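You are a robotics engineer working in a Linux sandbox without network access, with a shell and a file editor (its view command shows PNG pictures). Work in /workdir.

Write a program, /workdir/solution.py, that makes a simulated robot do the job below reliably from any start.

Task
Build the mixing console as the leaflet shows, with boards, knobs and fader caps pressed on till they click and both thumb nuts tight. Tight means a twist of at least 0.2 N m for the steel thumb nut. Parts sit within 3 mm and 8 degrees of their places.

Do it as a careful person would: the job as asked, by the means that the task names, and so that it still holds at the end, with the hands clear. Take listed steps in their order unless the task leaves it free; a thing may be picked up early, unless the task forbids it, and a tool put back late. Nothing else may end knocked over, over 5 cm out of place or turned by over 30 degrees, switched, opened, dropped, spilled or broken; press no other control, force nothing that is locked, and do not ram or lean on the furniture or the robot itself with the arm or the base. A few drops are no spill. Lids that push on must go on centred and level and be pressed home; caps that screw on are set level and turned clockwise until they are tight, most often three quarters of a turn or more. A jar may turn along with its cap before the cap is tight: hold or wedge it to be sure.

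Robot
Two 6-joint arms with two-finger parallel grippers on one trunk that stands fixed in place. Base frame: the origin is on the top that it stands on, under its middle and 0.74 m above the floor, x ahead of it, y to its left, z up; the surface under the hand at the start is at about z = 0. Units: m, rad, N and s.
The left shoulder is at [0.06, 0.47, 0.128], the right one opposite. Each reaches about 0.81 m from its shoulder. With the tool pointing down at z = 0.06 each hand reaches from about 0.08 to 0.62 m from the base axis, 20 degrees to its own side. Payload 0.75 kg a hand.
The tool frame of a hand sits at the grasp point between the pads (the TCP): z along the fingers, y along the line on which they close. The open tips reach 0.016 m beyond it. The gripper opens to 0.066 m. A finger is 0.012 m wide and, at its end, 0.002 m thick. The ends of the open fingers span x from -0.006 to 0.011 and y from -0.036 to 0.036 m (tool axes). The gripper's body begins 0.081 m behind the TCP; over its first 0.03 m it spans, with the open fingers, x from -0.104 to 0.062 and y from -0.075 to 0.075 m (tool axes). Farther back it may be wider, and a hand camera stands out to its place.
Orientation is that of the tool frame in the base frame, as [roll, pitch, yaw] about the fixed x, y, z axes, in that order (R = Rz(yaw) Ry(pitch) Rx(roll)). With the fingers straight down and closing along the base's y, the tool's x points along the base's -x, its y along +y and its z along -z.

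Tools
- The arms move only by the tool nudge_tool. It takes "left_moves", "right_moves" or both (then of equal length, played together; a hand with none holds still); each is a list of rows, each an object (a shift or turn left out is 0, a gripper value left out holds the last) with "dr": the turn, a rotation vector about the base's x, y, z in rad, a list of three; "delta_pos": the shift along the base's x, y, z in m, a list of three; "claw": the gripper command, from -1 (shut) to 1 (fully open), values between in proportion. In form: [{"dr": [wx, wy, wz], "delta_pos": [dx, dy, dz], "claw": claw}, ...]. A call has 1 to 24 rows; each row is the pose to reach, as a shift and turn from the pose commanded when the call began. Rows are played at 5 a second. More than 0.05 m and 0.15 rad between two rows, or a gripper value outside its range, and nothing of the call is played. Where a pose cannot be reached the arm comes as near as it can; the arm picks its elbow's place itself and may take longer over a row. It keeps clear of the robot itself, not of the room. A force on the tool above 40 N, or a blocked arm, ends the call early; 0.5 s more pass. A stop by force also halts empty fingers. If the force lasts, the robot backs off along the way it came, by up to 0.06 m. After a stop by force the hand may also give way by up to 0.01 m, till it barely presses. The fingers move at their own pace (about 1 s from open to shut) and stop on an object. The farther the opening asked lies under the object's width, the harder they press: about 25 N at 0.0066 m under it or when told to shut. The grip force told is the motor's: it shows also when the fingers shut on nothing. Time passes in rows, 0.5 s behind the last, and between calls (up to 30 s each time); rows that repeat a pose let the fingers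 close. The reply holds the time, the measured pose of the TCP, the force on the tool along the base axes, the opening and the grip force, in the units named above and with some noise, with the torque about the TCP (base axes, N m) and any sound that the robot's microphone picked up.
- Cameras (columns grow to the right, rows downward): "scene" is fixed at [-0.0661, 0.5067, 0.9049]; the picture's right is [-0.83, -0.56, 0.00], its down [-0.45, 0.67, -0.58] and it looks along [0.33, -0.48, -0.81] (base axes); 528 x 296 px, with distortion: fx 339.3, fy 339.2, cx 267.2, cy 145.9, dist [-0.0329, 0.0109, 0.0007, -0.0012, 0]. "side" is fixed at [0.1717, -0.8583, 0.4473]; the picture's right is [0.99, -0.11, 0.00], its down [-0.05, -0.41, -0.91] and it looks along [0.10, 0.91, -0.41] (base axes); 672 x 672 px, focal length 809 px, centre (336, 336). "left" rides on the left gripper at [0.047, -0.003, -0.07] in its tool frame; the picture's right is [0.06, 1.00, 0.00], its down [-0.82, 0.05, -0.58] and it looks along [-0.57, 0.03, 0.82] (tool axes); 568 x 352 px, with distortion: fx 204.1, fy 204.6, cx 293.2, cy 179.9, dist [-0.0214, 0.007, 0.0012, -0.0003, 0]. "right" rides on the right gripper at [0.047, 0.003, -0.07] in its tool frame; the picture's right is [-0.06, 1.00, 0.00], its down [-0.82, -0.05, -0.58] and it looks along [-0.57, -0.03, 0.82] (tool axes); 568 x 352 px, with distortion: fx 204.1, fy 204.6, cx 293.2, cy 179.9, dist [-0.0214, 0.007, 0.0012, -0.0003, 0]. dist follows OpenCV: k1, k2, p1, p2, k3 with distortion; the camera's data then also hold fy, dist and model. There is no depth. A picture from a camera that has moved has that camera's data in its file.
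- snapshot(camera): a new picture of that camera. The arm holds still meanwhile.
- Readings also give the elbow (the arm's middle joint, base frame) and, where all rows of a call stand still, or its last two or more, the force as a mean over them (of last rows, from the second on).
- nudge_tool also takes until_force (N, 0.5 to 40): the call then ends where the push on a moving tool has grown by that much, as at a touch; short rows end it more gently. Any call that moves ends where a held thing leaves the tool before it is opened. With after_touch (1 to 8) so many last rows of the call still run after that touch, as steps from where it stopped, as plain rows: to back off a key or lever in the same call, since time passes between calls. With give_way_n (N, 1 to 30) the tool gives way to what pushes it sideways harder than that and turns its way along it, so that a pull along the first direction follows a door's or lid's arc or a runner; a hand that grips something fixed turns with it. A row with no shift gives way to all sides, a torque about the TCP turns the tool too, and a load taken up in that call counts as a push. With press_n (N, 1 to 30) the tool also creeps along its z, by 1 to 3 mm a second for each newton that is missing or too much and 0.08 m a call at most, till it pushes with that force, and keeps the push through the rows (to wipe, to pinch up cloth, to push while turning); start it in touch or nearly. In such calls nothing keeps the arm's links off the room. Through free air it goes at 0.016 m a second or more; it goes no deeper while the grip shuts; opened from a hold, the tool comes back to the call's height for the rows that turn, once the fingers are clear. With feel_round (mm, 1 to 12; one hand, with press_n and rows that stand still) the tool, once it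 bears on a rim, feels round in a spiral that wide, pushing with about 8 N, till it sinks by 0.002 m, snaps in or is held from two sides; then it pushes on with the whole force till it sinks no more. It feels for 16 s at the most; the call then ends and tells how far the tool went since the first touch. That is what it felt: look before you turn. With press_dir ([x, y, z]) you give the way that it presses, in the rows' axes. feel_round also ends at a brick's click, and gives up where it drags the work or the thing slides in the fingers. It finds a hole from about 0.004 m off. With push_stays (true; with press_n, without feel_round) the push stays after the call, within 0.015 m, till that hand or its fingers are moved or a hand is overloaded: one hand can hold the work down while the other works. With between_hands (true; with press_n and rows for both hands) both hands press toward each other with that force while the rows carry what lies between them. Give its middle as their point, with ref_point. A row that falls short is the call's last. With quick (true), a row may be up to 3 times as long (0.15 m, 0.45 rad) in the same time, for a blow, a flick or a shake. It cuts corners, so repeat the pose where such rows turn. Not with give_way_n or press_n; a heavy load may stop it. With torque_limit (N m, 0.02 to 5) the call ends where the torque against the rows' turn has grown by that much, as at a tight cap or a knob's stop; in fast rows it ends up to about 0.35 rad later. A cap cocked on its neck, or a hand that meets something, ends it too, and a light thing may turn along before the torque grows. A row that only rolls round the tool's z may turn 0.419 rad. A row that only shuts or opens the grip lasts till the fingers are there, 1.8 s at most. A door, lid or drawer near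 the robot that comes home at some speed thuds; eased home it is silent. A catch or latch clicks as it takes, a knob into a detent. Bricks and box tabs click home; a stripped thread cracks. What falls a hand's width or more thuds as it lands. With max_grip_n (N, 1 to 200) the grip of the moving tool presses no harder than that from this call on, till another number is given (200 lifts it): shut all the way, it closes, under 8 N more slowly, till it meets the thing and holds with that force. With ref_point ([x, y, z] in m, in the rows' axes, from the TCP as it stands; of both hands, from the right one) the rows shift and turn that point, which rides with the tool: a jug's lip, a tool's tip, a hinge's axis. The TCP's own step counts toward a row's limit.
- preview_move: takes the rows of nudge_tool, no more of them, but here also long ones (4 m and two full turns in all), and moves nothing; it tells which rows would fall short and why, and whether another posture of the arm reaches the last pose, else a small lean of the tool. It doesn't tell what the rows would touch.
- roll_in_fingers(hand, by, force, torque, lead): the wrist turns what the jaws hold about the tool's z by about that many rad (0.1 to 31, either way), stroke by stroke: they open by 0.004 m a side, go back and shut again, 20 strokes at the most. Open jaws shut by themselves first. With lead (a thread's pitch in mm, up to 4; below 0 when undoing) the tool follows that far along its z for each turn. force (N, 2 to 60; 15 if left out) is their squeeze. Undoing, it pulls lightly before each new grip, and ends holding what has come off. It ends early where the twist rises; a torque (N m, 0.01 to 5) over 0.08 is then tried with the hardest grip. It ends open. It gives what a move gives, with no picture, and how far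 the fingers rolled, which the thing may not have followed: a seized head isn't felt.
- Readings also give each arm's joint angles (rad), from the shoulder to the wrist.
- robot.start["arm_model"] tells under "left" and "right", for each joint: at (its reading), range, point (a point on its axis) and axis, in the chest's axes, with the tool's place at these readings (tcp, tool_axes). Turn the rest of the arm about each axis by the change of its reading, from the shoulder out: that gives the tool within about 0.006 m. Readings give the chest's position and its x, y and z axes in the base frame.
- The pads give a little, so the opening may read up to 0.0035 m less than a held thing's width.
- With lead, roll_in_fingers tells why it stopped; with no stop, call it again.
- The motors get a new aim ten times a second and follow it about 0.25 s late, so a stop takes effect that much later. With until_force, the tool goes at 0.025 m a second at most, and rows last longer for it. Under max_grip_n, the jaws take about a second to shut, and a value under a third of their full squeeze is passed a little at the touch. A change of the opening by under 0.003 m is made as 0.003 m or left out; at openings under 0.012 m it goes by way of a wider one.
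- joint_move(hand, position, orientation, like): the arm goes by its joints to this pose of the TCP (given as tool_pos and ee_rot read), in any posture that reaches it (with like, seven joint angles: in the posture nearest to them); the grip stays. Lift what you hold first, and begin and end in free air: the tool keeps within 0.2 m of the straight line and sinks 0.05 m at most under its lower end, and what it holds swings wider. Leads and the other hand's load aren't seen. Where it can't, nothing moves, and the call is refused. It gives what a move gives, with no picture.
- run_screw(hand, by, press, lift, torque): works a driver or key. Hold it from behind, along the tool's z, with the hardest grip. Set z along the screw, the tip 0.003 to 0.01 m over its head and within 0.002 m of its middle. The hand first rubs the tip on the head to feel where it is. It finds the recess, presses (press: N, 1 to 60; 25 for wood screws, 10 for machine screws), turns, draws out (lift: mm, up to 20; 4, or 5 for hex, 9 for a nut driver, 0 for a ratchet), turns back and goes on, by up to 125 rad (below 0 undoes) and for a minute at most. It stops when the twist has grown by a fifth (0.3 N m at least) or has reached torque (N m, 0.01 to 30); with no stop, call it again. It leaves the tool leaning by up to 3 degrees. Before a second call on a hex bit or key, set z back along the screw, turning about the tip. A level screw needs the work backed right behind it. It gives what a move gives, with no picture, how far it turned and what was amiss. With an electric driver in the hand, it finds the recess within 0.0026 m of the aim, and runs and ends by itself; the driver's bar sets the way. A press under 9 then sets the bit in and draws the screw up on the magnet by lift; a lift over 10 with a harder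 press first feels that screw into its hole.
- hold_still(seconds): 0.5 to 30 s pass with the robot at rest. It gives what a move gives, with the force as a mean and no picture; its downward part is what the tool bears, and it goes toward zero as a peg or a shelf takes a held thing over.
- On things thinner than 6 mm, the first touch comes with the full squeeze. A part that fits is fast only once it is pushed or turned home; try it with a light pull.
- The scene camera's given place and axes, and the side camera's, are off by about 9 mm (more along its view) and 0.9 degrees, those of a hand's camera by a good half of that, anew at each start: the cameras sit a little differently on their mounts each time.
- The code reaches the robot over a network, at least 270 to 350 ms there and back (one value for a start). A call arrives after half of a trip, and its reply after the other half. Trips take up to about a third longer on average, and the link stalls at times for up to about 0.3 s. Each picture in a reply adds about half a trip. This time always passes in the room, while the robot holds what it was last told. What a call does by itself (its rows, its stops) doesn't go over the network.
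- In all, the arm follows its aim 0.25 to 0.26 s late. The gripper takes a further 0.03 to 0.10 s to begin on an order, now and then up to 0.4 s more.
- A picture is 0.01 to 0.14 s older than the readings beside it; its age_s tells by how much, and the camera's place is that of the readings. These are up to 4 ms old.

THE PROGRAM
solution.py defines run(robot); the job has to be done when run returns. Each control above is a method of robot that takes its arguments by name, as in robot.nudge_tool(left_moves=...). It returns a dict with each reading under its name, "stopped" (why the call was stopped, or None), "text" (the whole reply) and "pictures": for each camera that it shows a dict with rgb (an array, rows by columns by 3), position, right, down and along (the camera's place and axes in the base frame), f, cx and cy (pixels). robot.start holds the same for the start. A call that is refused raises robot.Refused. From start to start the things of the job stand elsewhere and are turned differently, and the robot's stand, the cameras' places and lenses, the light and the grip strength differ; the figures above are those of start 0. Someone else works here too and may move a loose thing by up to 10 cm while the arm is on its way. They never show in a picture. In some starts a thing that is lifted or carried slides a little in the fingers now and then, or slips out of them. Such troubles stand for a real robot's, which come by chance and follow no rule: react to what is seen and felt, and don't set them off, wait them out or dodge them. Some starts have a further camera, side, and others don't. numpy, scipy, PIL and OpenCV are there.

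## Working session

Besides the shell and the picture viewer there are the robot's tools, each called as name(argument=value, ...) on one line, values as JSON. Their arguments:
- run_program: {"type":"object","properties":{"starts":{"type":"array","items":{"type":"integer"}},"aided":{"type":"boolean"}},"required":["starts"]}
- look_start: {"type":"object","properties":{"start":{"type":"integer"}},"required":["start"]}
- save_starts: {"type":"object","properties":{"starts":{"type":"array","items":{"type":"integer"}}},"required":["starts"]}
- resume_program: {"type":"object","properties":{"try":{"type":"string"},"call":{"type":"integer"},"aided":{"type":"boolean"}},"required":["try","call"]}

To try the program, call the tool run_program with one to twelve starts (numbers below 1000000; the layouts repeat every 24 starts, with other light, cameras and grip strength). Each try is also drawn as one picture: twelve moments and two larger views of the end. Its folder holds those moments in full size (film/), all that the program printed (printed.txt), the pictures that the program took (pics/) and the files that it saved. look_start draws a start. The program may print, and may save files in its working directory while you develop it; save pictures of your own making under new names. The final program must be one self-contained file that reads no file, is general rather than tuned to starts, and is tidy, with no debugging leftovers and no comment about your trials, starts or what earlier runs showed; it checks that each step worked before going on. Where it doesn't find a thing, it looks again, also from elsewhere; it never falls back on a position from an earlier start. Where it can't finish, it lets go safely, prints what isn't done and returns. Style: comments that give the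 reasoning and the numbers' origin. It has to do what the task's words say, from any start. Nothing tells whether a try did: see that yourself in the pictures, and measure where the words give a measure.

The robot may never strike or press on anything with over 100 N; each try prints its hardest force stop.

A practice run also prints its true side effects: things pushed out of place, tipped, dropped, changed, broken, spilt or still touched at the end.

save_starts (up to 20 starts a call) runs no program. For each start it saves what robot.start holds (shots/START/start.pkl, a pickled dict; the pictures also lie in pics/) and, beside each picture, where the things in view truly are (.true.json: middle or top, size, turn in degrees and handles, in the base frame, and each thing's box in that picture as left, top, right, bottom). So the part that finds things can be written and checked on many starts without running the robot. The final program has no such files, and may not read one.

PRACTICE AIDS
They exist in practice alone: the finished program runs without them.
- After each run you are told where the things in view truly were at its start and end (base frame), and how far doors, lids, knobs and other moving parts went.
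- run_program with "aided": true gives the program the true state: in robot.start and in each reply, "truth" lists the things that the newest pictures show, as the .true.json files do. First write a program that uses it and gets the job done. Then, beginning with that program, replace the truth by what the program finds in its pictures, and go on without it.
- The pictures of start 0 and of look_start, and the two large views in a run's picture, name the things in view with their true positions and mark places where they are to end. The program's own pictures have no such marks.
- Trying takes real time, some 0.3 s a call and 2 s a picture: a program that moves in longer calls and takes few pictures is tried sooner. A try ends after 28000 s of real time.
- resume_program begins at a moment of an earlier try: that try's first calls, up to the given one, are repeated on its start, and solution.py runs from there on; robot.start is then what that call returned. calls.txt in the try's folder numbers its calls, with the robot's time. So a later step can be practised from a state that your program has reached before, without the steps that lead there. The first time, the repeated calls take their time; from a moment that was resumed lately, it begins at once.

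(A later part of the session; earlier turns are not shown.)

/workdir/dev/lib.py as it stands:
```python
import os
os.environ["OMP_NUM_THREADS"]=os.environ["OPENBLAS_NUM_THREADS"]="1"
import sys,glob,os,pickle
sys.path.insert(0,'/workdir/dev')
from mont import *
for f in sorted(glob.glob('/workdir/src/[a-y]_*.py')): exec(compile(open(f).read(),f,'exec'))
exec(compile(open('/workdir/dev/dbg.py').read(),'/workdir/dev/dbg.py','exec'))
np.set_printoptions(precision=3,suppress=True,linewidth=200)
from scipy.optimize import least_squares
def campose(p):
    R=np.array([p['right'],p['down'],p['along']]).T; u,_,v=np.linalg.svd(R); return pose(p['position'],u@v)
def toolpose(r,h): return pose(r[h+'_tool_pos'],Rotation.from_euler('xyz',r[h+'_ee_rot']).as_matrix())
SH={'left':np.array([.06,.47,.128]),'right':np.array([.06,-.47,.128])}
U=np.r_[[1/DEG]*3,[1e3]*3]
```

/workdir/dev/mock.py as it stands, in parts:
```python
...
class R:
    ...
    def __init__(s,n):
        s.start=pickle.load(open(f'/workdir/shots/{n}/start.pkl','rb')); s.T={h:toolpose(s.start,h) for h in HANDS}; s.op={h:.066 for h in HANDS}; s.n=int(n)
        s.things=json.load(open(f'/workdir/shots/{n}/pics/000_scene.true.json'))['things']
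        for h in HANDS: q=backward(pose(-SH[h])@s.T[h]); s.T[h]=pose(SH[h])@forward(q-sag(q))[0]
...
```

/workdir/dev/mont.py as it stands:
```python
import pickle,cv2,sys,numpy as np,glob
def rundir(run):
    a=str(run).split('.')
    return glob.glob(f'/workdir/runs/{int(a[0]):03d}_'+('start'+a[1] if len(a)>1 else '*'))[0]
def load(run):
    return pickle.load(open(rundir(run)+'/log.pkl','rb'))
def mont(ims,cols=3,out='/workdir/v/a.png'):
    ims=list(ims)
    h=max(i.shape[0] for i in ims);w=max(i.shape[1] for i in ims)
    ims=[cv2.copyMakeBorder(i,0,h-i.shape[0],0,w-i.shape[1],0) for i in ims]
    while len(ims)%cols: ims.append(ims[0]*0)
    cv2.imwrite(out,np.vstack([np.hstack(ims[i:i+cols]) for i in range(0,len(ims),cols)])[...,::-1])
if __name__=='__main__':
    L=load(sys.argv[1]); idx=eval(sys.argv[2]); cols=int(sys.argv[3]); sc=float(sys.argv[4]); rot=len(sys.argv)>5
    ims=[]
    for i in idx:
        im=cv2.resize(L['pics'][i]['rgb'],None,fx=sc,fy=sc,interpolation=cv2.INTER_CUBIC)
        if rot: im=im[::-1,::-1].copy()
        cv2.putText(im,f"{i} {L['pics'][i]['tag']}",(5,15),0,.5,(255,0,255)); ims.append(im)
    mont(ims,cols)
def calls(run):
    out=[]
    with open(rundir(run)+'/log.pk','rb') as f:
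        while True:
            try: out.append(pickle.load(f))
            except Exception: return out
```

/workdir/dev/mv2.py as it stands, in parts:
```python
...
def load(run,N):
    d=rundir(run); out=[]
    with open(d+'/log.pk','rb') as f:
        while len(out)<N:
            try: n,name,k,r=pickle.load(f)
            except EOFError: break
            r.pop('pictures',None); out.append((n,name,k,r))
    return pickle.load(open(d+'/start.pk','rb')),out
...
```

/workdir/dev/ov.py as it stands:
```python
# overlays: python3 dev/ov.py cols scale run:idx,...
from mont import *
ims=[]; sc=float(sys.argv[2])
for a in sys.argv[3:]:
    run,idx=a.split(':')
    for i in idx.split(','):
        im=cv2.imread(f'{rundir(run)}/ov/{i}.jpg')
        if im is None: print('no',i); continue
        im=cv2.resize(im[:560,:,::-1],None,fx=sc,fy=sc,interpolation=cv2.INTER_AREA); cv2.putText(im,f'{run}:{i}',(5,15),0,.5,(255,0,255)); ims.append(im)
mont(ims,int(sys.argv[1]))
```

```bash
cd /workdir/dev && cat > q.py <<'E'
from mv2 import *
np.set_printoptions(precision=3,suppress=True,linewidth=200)
for a in sys.argv[1:]:
    run,idx=a.split(':'); idx=[int(i) for i in idx.split(',')] if ',' in idx else range(int(idx.split('-')[0]),int(idx.split('-')[-1])+1); st,L=load(run,max(idx))
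    for n,name,k,r in L:
        if n in idx and 'time_s' in r:
            h=k.get('hand') or list(k)[0].split('_')[0]; print(run,n,h[0],name[:4],r['time_s'],r[h+'_tool_pos'],np.delete(r[h+'_joint angles'],2),'elb',np.array(r[h+'_elbow']),'F',r.get(h+'_mean force',r[h+'_force']),r[h+'_opening'],str(r['stopped'])[:20])
E
python3 q.py 15.23:23-31 15.7:34-38 15.7:21-25; cd ..; W=230 ./nt 15.5 262 345 'SAID|rolled|nut \[|CHECK  |SLID|PECK|settle|look'
```

```text
15.23 23 r nudg 53.0 [0.3534, -0.2527, 0.1951] [0.604 0.059 1.611 0.061 1.525 0.588] elb [ 0.124 -0.426  0.424] F [1.5, 1.4, 0.6] 0.0661 None
15.23 25 r nudg 57.8 [0.2237, -0.2538, 0.1942] [ 0.866 -0.258  1.963  0.079  1.477  0.846] elb [ 0.048 -0.484  0.433] F [2.0, 1.8, 1.0] 0.0661 None
15.23 27 r nudg 63.0 [0.092, -0.2023, 0.193] [ 1.381 -0.286  1.993  0.096  1.438  1.36 ] elb [ 0.055 -0.497  0.433] F [0.7, 1.7, 0.4] 0.0661 None
15.23 29 r nudg 67.7 [-0.0375, -0.2017, 0.1938] [ 1.852 -0.265  1.972  0.099  1.391  1.822] elb [ 0.066 -0.49   0.433] F [-1.0, -0.3, -1.5] 0.0661 None
15.23 31 r nudg 71.3 [0.0451, -0.234, 0.2007] [ 1.557 -0.407  2.07   0.093  1.475  1.51 ] elb [ 0.059 -0.534  0.427] F [0.2, 0.1, 0.5] 0.0661 stopped in row 6 (ri
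15.7 34 l nudg 76.7 [0.2171, 0.2581, 0.2091] [ 0.867 -0.262  1.918  0.087  1.566  0.941] elb [0.047 0.485 0.433] F [1.4, -0.8, 0.9] 0.0659 None
15.7 36 l nudg 80.8 [0.0896, 0.2065, 0.2099] [ 1.379 -0.283  1.934  0.106  1.531  1.45 ] elb [0.055 0.496 0.433] F [-0.3, 2.2, -2.4] 0.0659 None
15.7 38 l nudg 83.7 [0.0023, 0.2437, 0.2079] [ 1.74  -0.408  2.047  0.094  1.515  1.824] elb [0.071 0.534 0.427] F [0.6, 2.0, -2.8] 0.0659 stopped in row 6 (le
15.7 21 r nudg 47.8 [0.2232, -0.2588, 0.1929] [ 0.929 -0.264  1.97  -0.021  1.485  0.963] elb [ 0.048 -0.486  0.433] F [1.0, 0.2, 0.1] 0.0659 None
15.7 23 r nudg 52.1 [0.0985, -0.2013, 0.1944] [ 1.428 -0.269  1.97   0.     1.461  1.456] elb [ 0.057 -0.492  0.433] F [0.6, -2.3, -0.9] 0.0659 None
15.7 25 r nudg 56.0 [-0.032, -0.2468, 0.1955] [ 1.967 -0.405  2.084 -0.005  1.429  1.991] elb [ 0.084 -0.529  0.427] F [-0.3, 0.7, -0.4] 0.0659 None
263 look case 0.79/492 0.4; nut 0.72/93 1.0;
265 look case 0.75/512 0.2; nut 0.71/92 1.0;
265 settle [0.7 -0.2 0. 0.6 1.1 -6.1]
266 settle [1.1 -0.3 -0. -0.3 0.4 1.9]
267 settle [1.1 -0.4 0. 0.2 0.3 1.6]
268 settle [0.9 -0.3 0. -0.1 0.1 0.8]
269 PECK (0, 0) [-0.5 0.8 -0.1 1.1 1.4 12.5] [-1.1 -1.4 6.1]
271 look case 0.94/401 0.3; nut 0.90/92 0.6;
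271 settle [1.3 -0.4 0.1 0.3 -2.5 1.5]
272 settle [1.8 -0.2 0.1 -0.1 -0.1 0.1]
273 PECK (1, 0) [-2.1 1.9 -0.1 -0.2 -0.8 4.7] [0.9 2.1 0.]
274 look case 0.85/501 0.7; nut 0.91/92 0.5;
281 look case 0.92/529 0.3; nut 0.93/57 0.4;
283 look case 0.93/623 0.3; nut 0.96/57 0.6;
285 look case 0.93/540 1.0; nut 0.88/64 0.5;
287 look case 0.87/596 0.3; nut 0.80/129 1.0;
287 settle [-0. -0.1 -0.1 0.2 0.7 -3.]
288 settle [-0. -0.1 -0. 0. -0.2 0.6]
289 SAID None | fingers rolled: 15.01 / strokes: 6 {'fingers rolled': 15.01, 'strokes': 6}
289 rolled [0. -0.1 146.5 0.3 1.1 4.9] [1.2 0.4 1.6 0. 1.1 2.8] 0.06
290 look case 0.69/345 0.5; nut 0.93/126 1.5;
290 nut [0.1 0. -0. -0.1 -0.1 -2.4]
290 CHECK nut est [235.6 -57.1 40.6] true-est [-6.6 3.1 0.4] yaw 27.85 174.0 tilt 0.13 0
290 CHECK case est [298.8 40.8 27.4] true-est [-8.8 4.2 -3.4] yaw -92.15 -91.0 tilt 0.02 0
293 look case 0.88/612 0.6; nut 0.80/126 1.9;
293 settle [-0.3 0.3 0.1 -0.4 -1.3 -5.1]
294 settle [0.7 -0.2 -0.2 0.1 0.5 1.5]
295 settle [0.6 -0. 0.2 -0.2 -0. 0.8]
296 SAID None | fingers rolled: 15.01 / strokes: 6 {'fingers rolled': 15.01, 'strokes': 6}
296 rolled [0.2 0.4 145.5 -0.1 0.7 7.7] [1.2 0.4 1.6 0. 1.1 2.8] 0.07
297 SLID nut 0.88 0.89 5.15 [0.9 0.8 -0. 0.6 2.6 1.9]
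297 look case 0.68/339 1.8; nut 0.89/113 3.3;
297 nut [0.8 0.9 -0. 0.4 2.2 -3.3]
297 CHECK nut est [235.1 -54.9 39.7] true-est [-6.1 0.9 -1.7] yaw 27.87 49.0 tilt 1.22 0
297 CHECK case est [298.8 40.7 27.4] true-est [-8.8 4.3 -3.4] yaw -92.13 -91.0 tilt 0.02 0
300 look case 0.82/617 0.4; nut 0.81/117 2.8;
300 settle [0.1 0.1 0.7 -0.4 -2. -5.5]
301 settle [1. -0.2 -0.1 -0.2 -0. -0.2]
302 SAID the twist at the wrist rose to the torque asked for | fingers rolled: 8.796 / strokes: 7 / stopped: the twist at the wrist rose to the torque asked for {'fingers rolled': 8.796, 'strokes': 7}
302 rolled [1. 0.6 89.8 -0.6 0.2 3.1] [1.2 0.4 1.6 0. 1.2 1.8] 0.04
303 look case 0.65/458 1.2; nut 0.86/113 2.0;
303 nut [0.8 1.1 0. 0. 1.1 -5.]
303 CHECK nut est [235.4 -56. 37.9] true-est [-5.4 2. -0.9] yaw 27.88 -76.0 tilt 1.43 0
303 CHECK case est [298.9 40.8 27.4] true-est [-8.9 4.2 -3.4] yaw -92.12 -91.0 tilt 0.02 0
305 look case 0.78/592 1.3; nut 0.75/106 1.9;
305 settle [0.5 0.3 -0. -0.9 1.5 -3.2]
306 settle [0.6 0.1 0. -0.2 0.7 1.6]
307 settle [0.5 0. 0.1 0.1 0.3 1.2]
308 settle [-0. 0.2 -0.2 -0.4 -0.6 -1.1]
309 settle [0.2 0.2 0.1 -0.4 0.2 -1.]
311 SAID the grip shut on nothing | fingers rolled: 1.745 / strokes: 2 / stopped: the grip shut on nothing {'fingers rolled': 1.745, 'strokes': 2}
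311 rolled [0.2 -0.1 82.9 8.6 -7.4 -3.] [1.2 0.4 1.6 0. 1.2 1.7] 0.0
312 SLID case 0.65 0.68 23.12 [-0.2 0. 1.4 1.6 2. -0.1]
312 look case 0.68/415 2.6;
312 nut [0.7 1.4 0. -0. 0.7 -5.9]
312 CHECK nut est [239.9 -59.5 37.1] true-est [-4.9 3.5 -0.1] yaw 29.26 -75.0 tilt 1.56 0
312 CHECK case est [300.9 39.1 27.4] true-est [-7.9 4.9 -3.4] yaw -90.75 -90.0 tilt 0.02 0
314 look case 0.80/592 0.5; nut 0.81/109 1.4;
314 settle [0.4 0.5 0.2 -0.2 1.4 3.2]
315 settle [-0.1 0.2 -0.1 0.4 -0.6 1.9]
316 settle [0.3 0.1 -0.1 0. 0.8 1.7]
317 settle [-0.2 0.2 -0. -0.4 -1.1 0.5]
318 settle [-0.1 0.1 -0. -0.2 -0.9 0.4]
320 SAID the grip shut on nothing | fingers rolled: 2.618 / strokes: 3 / stopped: the grip shut on nothing {'fingers rolled': 2.618, 'strokes': 3}
320 rolled [-0.8 0.1 55.9 -3.1 -14.3 -19.2] [1.2 0.4 1.5 0. 1.2 1.2] 0.0
321 look case 0.71/542 2.2; nut 0.88/62 0.7;
321 nut [0.5 1.6 0. 0.1 0.6 -5.3]
321 CHECK nut est [240.1 -60.5 37.7] true-est [-5.1 2.5 -0.7] yaw 29.39 -76.0 tilt 1.66 0
321 CHECK case est [300.8 38.3 27.4] true-est [-7.8 3.7 -3.4] yaw -90.62 -90.0 tilt 0.02 0
323 SLID nut 0.85 0.87 4.79 [-1.3 1.2 0. -1.4 -2.3 2.]
323 look case 0.75/611 1.3; nut 0.87/109 3.4;
323 settle [0.1 0.3 -0.1 -0.8 0.5 -0.4]
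324 settle [-0. 0.1 -0. -0.2 0.1 -0.7]
325 SAID the grip shut on nothing | fingers rolled: 1.117 / strokes: 3 / stopped: the grip shut on nothing {'fingers rolled': 1.117, 'strokes': 3}
325 rolled [-0.2 -0.6 81.1 9.3 -11. -5.9] [1.2 0.4 1.6 0. 1.2 1.6] 0.0
326 look case 0.74/470 1.4;
326 nut [-0.6 2.6 0. -1.1 -1.2 -3.9]
326 CHECK nut est [240.4 -62.9 39.1] true-est [-3.4 3.9 -2.1] yaw 29.54 -76.0 tilt 2.68 0
326 CHECK case est [300.8 37.9 27.4] true-est [-7.8 4.1 -3.4] yaw -90.49 -89.0 tilt 0.02 0
328 SLID case 0.39 0.79 198.83 [0.2 0.4 3.4 -8.3 10.5 -1.1]
328 look case 0.79/488 13.4; nut 0.79/54 0.6;
328 settle [0.6 -0.5 3.9 22.4 6. -1.3]
329 settle [-0. -0.7 0. 4.9 0.5 -1.]
330 settle [-0. -0.6 0.2 4. 0.5 -1.]
331 settle [0.1 -0.1 0.2 2.7 -0.1 -0.6]
332 settle [-0. 0.4 0.5 1.7 -0.4 -0.4]
334 SAID the jaws are shut, and hold nothing | fingers rolled: 0.0 / strokes: 0 / stopped: the jaws are shut, and hold nothing {'fingers rolled': 0.0, 'strokes': 0}
334 rolled [0.5 1.6 -3.2 -20.6 -1.5 -1.1] [1.1 0.4 1.5 0. 1.2 0.1] 0.0
335 look case 0.12/416 2.6; nut 0.32/47 1.0;
339 look knob 0.95/16 0.8; knob 1.00/17 0.5;
341 look knob 1.00/13 0.4; knob 1.00/12 0.2; knob 0.76/14 0.3; case 0.81/567 1.5;
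343 SLID nut 0.83 0.94 3.6 [-3.3 3.2 -0.1 1.2 0.3 -3.8]
343 look case 0.86/302 0.5; nut 0.94/41 4.0;
345 look case 0.82/297 0.7; nut 0.82/48 2.5;
```

```bash
cd /workdir && ls runs/015_start7/film | head -20 | tr '\n' ' '; ls shots/7/pics shots/23/pics | tr '\n' ' '; cd dev && python3 - <<'E'
from mont import *
import os
ims=[]
for n in range(24):
    p=f'/workdir/shots/{n}/pics/000_side.png'
    if os.path.exists(p):
        im=cv2.resize(cv2.imread(p)[...,::-1],(300,300),interpolation=cv2.INTER_AREA); cv2.putText(im,str(n),(5,20),0,.7,(255,0,255),2); ims.append(im)
print(len(ims)); mont(ims[:15],5)
for n in range(24):
    s=pickle.load(open(f'/workdir/shots/{n}/start.pkl','rb')); print(n,round(s['left_elbow'][1],3),round(s['right_elbow'][1],3),end=' | ')
E
cd ..; echo; W=170 ./nt 15.2 50 73 'PECK|look|sunk|settle|SLID'; W=170 ./nt 15.2 237 303 'PLAN|look|inhand|SEARCH|PUT|SETB|CHECK held|PECK' | head -50
```

```text
00_0s.png 01_24s.png 02_43s.png 03_62s.png 04_84s.png 05_105s.png 06_133s.png 07_162s.png 08_192s.png 09_227s.png 10_266s.png 11_304s.png shots/23/pics: 000_left.json 000_left.png 000_left.true.json 000_right.json 000_right.png 000_right.true.json 000_scene.json 000_scene.png 000_scene.true.json 000_side.json 000_side.png 000_side.true.json  shots/7/pics: 000_left.json 000_left.png 000_left.true.json 000_right.json 000_right.png 000_right.true.json 000_scene.json 000_scene.png 000_scene.true.json 000_side.json 000_side.png 000_side.true.json 24
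0 0.267 -0.445 | 1 0.249 -0.476 | 2 0.269 -0.439 | 3 0.276 -0.478 | 4 0.285 -0.416 | 5 0.277 -0.415 | 6 0.296 -0.436 | 7 0.229 -0.437 | 8 0.311 -0.413 | 9 0.278 -0.428 | 10 0.305 -0.403 | 11 0.256 -0.445 | 12 0.316 -0.412 | 13 0.47 -0.467 | 14 0.261 -0.469 | 15 0.319 -0.403 | 16 0.265 -0.453 | 17 0.273 -0.48 | 18 0.264 -0.466 | 19 0.25 -0.432 | 20 0.284 -0.412 | 21 0.47 -0.464 | 22 0.307 -0.43 | 23 0.492 -0.47 | 
50 look case 0.98/719 1.0; meter 0.99/181 1.2;
52 look case 0.90/815 0.3; meter 0.76/183 0.7;
52 settle [0.1 -0.2 -0. 0.6 1.4 -5.8]
53 settle [0.3 -0.1 -0. 0.3 0.2 1.1]
54 PECK (0, 0) [-0.1 -0.3 0. -0.6 -0. 5.2] [-0.1 -0.1 4.7]
56 look case 0.89/832 0.2; meter 0.62/142 4.2;
56 settle [-0.2 -0.7 -0.1 -0.5 -0.6 -0.8]
57 settle [0. -0.9 0.3 0.1 0.3 -1.1]
58 settle [-0.2 -0.8 0.1 0.1 -0.9 -1.5]
59 settle [0.1 -0.8 -0.1 0.1 0.4 1.9]
60 settle [-0.1 -0.8 0.1 0.1 0. 0.5]
61 PECK (1, 0) [-0.8 -0.1 -0. -0.6 -1.1 5.9] [1.5 1.8 10.9]
63 look case 0.91/856 0.3; meter 0.79/105 0.6;
63 settle [-0.4 -0.5 0. 2.3 -1.6 -0.8]
64 settle [0. 0.1 -0.2 -0.1 0.2 0.3]
65 PECK (-1, 0) [-0.1 0.2 -0.1 -1.6 0.7 5.8] [-2.6 -5.5 1.8]
67 look case 0.90/823 0.2; meter 0.59/141 0.4;
67 settle [-0.3 0.1 0.1 -0.6 -0.4 1.3]
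68 settle [-0.3 -0.2 0.2 0.3 0.1 1.]
69 settle [-0.6 -0. -0.3 -0.4 -1.2 0.9]
70 settle [-0.4 -0.1 -0. 0.2 -0.2 1.2]
71 PECK (0, 1) [0. 0.3 0. -1.7 0.2 5.8] [0.4 -1.1 2.9]
73 look case 0.89/833 0.1; meter 0.52/140 1.7;
237 look case 0.84/1071 0.7; blue board 0.87/253 0.4;
237 PLAN plate 0.05 left open 24.5 grip 0.0 margin 0.47 0.64 None
240 look plate 1.00/439 0.5;
242 look plate 1.00/521 0.4;
247 look plate 0.96/472 2.5;
247 inhand [-1.5 -0.6 -0.1 -0.1 -0.3 1.] 11.5
247 CHECK held plate est [239.1 367.4 41.1] true-est [3.9 -2.4 -0.1] yaw -92.57 -93.0 tilt 1.48 1
250 look plate 0.94/491 3.7;
250 inhand [-1.7 -8.6 -0.2 1.5 -0.3 1.1] 11.5
250 CHECK held plate est [242.1 37.1 83.8] true-est [0.9 -2.1 0.2] yaw -96.18 -97.0 tilt 7.97 8
250 SETBACK the console isn't where it was
250 PUT DOWN plate [240.5 366.9]
253 look plate 0.95/500 0.7;
258 SEARCH [21. 25. 0.] 0.27 True ['case']
261 look plate 1.00/470 0.5; knob 1.00/9 0.5; knob 1.00/13 0.5; knob 1.00/15 0.4;
261 SEARCH [34. 25. 0.] 0.27 True ['case']
263 look plate 1.00/190 0.3; knob 1.00/14 0.2; knob 1.00/17 0.2; knob 1.00/16 0.3; knob 1.00/24 0.2;
263 SEARCH [8. 25. 0.] 0.27 True ['case']
265 look plate 1.00/274 0.5;
265 SEARCH [21. -25. 0.] 0.27 True ['case']
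268 look red cap 1.00/20 0.1; yellow cap 1.00/12 0.1; green cap 0.91/11 0.2; blue cap 1.00/15 0.2; nut 0.80/29 0.3;
268 SEARCH [34. -25. 0.] 0.27 True ['case']
270 look red cap 1.00/32 0.4; yellow cap 0.94/17 0.2; green cap 0.93/28 0.2; blue cap 1.00/15 0.2; nut 1.00/26 0.2; nut 0.79/36 0.3;
270 SEARCH [47. 25. 0.] 0.27 True ['case']
273 look knob 1.00/22 0.4; knob 1.00/27 0.3; knob 1.00/34 0.4;
273 SEARCH [8. -25. 0.] 0.27 True ['case']
276 look
276 SEARCH [-5. 25. 0.] 0.27 True ['case']
281 look plate 1.00/198 0.8;
281 SEARCH [47. -25. 0.] 0.27 True ['case']
286 look yellow cap 1.00/19 0.9; nut 0.44/18 0.6;
286 SEARCH [-5. -25. 0.] 0.27 True ['case']
288 look
288 SEARCH [25.5 37.5 0.] 0.22 True ['case']
293 look plate 1.00/375 0.2; knob 1.00/15 0.2;
293 SEARCH [12.5 37.5 0.] 0.22 True ['case']
295 look plate 1.00/459 0.4;
295 SEARCH [38.5 37.5 0.] 0.22 True ['case']
297 look knob 1.00/25 0.6; knob 0.94/35 0.3; knob 1.00/47 0.2;
297 SEARCH [25.5 -37.5 0.] 0.22 True ['case']
300 look nut 0.74/16 0.2;
300 SEARCH [-0.5 37.5 0.] 0.22 True ['case']
303 look plate 0.99/174 1.2;
303 SEARCH [12.5 -37.5 0.] 0.22 True ['case']
303 SETBACK a way is out of the left arm's reach
303 SEARCH [21. 25. 0.] 0.27 True ['case']
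303 SETBACK a way is out of the left arm's reach
```

View /workdir/v/a.png

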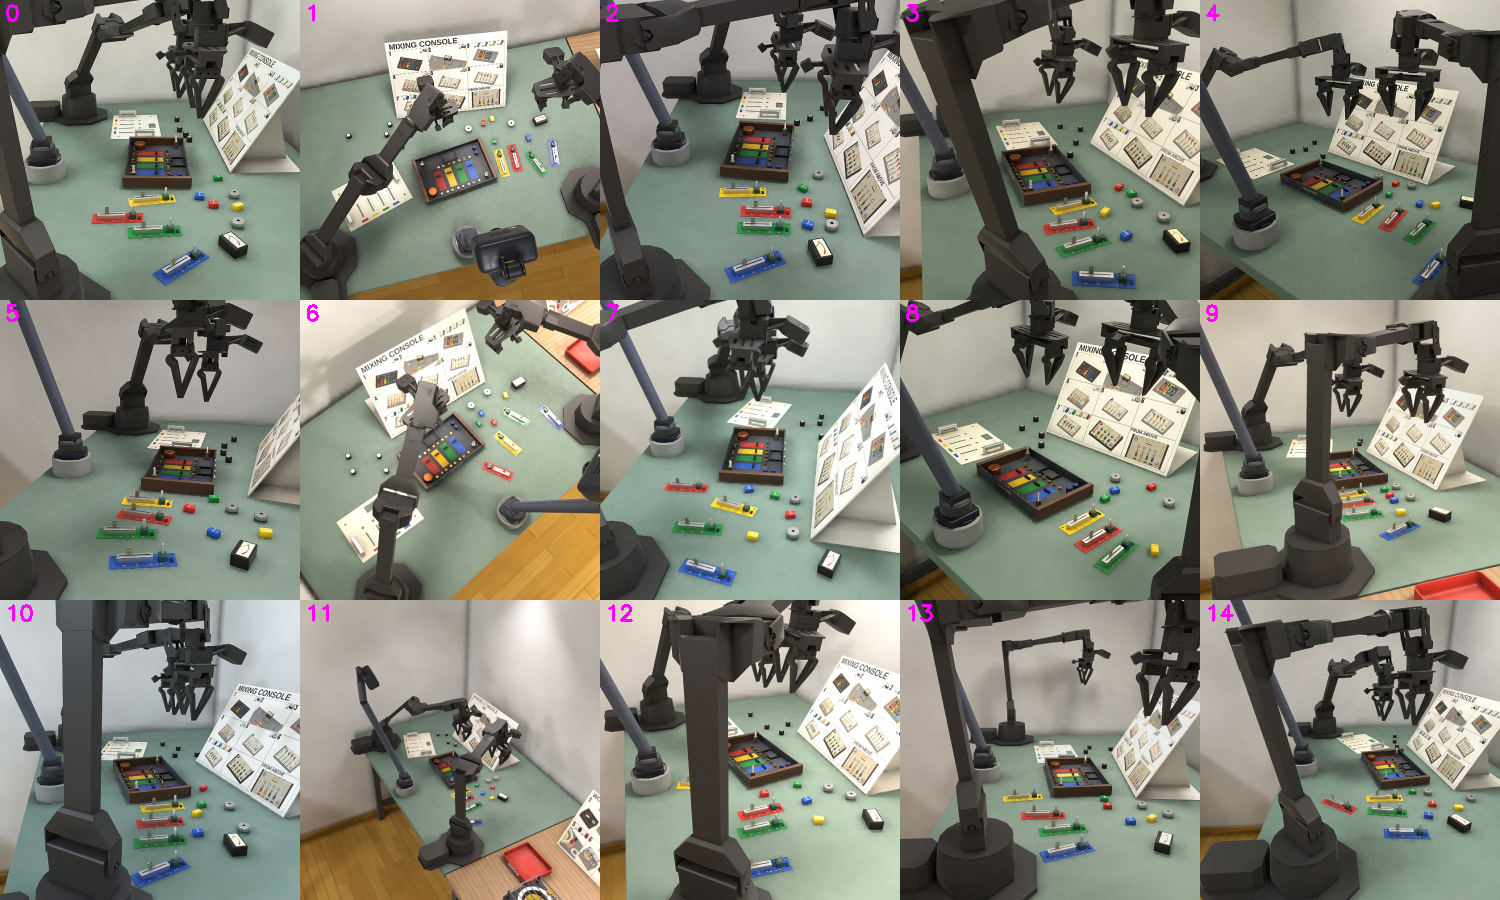

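```bash
cd /workdir/dev && python3 ov.py 3 0.5 15.2:52,56,73,247,250 15.5:227
```

```text
(no output)
```

View /workdir/v/a.png

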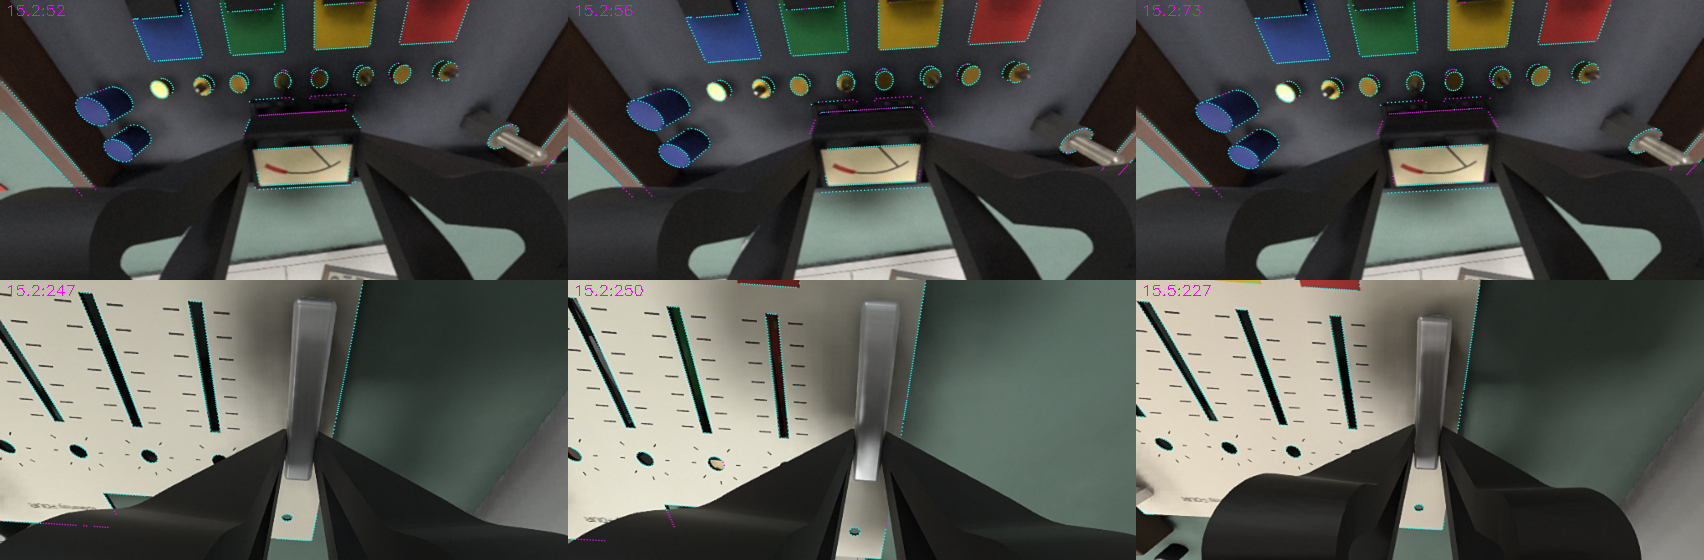

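```bash
cd /workdir; W=150 ./nt 15.5 217 246 'PLAN|look|inhand|PECK|SEATED|lower'; W=150 ./nt 15.5 48 700 'PECK|SEATED|press' | grep -v "press 1" | cut -c1-70; W=150 ./nt 15.2 74 240 'PECK|SEATED' | cut -c1-70
```

```text
217 look case 0.84/1147 0.2; blue board 0.85/254 0.2;
217 SEATED blue board True True [-0. 0. 0. -0.1 -0. 0.]
217 PLAN plate 0.04 left open 24.5 grip 0.0 margin 0.55 0.64 None
220 look plate 1.00/463 0.9;
222 look plate 1.00/501 0.4;
227 look plate 1.00/448 2.2;
227 inhand [-0.9 -1.2 -0.1 0.5 -0.2 -0.1] 11.5
230 look case 1.00/55 0.2; plate 1.00/452 0.3;
230 inhand [-1. -1.2 -0.1 0.5 -0.2 -0.1] 11.5
232 look case 0.96/56 0.1; plate 1.00/451 0.2;
232 inhand [-1.1 -1.2 -0.1 0.5 -0.2 -0.1] 11.5
238 PECK (0, 0) [-1.4 1.2 0. -0.7 -0.3 9.6] [0. -1.4 -3.5]
239 look case 0.86/73 0.8; plate 1.00/419 0.3;
239 inhand [-1.1 -1.1 -0.1 0.5 -0.2 -0.1] 11.5
240 lower [-1.4 1.3 -0.1 -0.9 -1.3 2.] [-1.9 1.3 -3.8]
246 look case 0.98/107 1.1; plate 0.97/433 0.6;
246 SEATED faceplate True False [0. 0.1 -0. -0.3 -0.1 -0.2]
246 PLAN nut 0.02 right open 38.2 grip 0.0 margin 0.64 0.64 None
69 PECK (0, 0) [-0.6 -0.3 0.1 -0.6 -0.1 -0.1] [2.1 5. 2.1]
76 SEATED meter True False [-0. -0. -0. -0.1 0.1 -0.]
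117 PECK (0, 0) [-0.9 1.1 0. -0.3 0. 1.9] [1.5 -3.4 0.]
120 press 20 [-1.6 1.1 15.6] [288. 101.5 34.7] 0
121 press 26 [-1.1 0.7 18.4] [288.1 101.1 33.8] 1
127 SEATED red board True True [-0. -0. 0. 0. 0. -0.]
149 PECK (0, 0) [-0.4 -1.2 0. -0.3 0.3 2.1] [-2.5 -7.8 -1.7]
153 press 20 [-0.4 -1.1 18.9] [282.5 61.5 32.] 1
159 SEATED yellow board True True [0. -0. -0. -0. -0.1 0.]
179 PECK (0, 0) [-0.6 -0.6 -0. -0.3 0.3 0.9] [1.3 3.4 2.1]
182 press 20 [-2.4 -3.6 16.9] [285. 21.4 32.6] 1
188 SEATED green board True True [-0. 0. 0. -0. 0. 0.]
208 PECK (0, 0) [-0.3 -0.6 -0. -0.2 0.4 1.6] [-0.5 -1.5 -1.2]
211 press 20 [-1.3 -2.1 13.7] [283.6 -18.5 32.3] 1
217 SEATED blue board True True [-0. 0. 0. -0.1 -0. 0.]
238 PECK (0, 0) [-1.4 1.2 0. -0.7 -0.3 9.6] [0. -1.4 -3.5]
246 SEATED faceplate True False [0. 0.1 -0. -0.3 -0.1 -0.2]
269 PECK (0, 0) [-0.5 0.8 -0.1 1.1 1.4 12.5] [-1.1 -1.4 6.1]
273 PECK (1, 0) [-2.1 1.9 -0.1 -0.2 -0.8 4.7] [0.9 2.1 0.]
281 SEATED front thumb nut True False [0. 0. 0. -0. 0.1 0.]
449 SEATED front thumb nut True True [-0.1 1.1 0. 1.2 0.6 -5.8]
468 PECK (0, 0) [0.1 0.8 0.2 1.3 0.6 3.1] [6.2 12.2 -0.3]
476 SEATED rear thumb nut True False [-0. 0.1 -0. 0.5 0.1 0.3]
563 SEATED rear thumb nut True False [-0.1 0.1 0. 1.2 0.6 -5.2]
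583 PECK (0, 0) [1.8 0.7 -0. 0.4 -0.3 11.5] [1.2 -1.7 5.6]
588 PECK (1, 0) [1.1 0.5 -0.1 0.6 0.6 6.7] [-1.1 1.7 -1.3]
592 press 20 [-1.3 2.4 15.7] [315.2 5.1 54.5] 1
598 SEATED red board's knob True True [-0. 0. 0. 0.2 0.3 -0.1]
619 PECK (0, 0) [0.4 0.7 0.2 0.4 -0. 11.1] [3.1 -6.4 8.2]
623 PECK (1, 0) [0.9 1.6 0.1 -0.4 0.5 6.3] [3. -7. 1.5]
632 SEATED yellow board's knob True True [-0. -0. -0. 0.1 0.3 -0.]
649 PECK (0, 0) [1. 1.4 0.1 -0.1 0.7 2.5] [3.4 -7. 1.5]
652 press 20 [-1.3 2.6 14.8] [314.8 -71.2 54.2] 1
658 SEATED green board's knob True True [-0. 0. 0. 0.1 0.3 -0.]
675 PECK (0, 0) [0.7 1. 0.1 0.2 0.6 4.6] [-1.4 2.6 -0.9]
679 press 20 [1.6 -3.9 18.8] [318.7 -108.3 53.1] 1
685 SEATED blue board's knob True True [-0. 0. 0. 0.1 0.2 -0.1]
103 PECK (0, 0) [-0.4 -0.3 -0. -0.8 -0.3 4.8] [0.6 1.3 6.1]
111 PECK (1, 0) [0. -1.2 0. -0.5 -1.6 5.2] [-2.1 -4.2 6.5]
116 PECK (-1, 0) [0.7 -1.7 -0. -0.4 1.1 0.2] [0.6 1.8 1.2]
123 SEATED meter True False [-0.1 -0.1 -0. -0.2 0.2 0.]
145 PECK (0, 0) [-0.5 -2.6 0.1 0.1 -0.1 1.5] [1. 8.7 4.1]
153 SEATED red board True True [-0. 0. 0. 0.2 -0.2 0.1]
172 PECK (0, 0) [-0.2 -1.1 -0.1 0.3 -0.3 1.4] [0.9 2. 0.6]
181 SEATED yellow board True True [-0. 0. -0. 0.1 -0. 0.1]
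197 PECK (0, 0) [-0.5 -1.4 0.1 0.4 -0. 1.3] [-0.7 -1.5 0.2]
206 SEATED green board True True [0. 0. 0. 0.1 -0.1 0.]
227 PECK (0, 0) [0.1 -1.5 0.1 0.3 -0.3 2.7] [1. 2.2 0.5]
237 SEATED blue board True True [-0. 0.1 -0. 0. -0. 0.]
```

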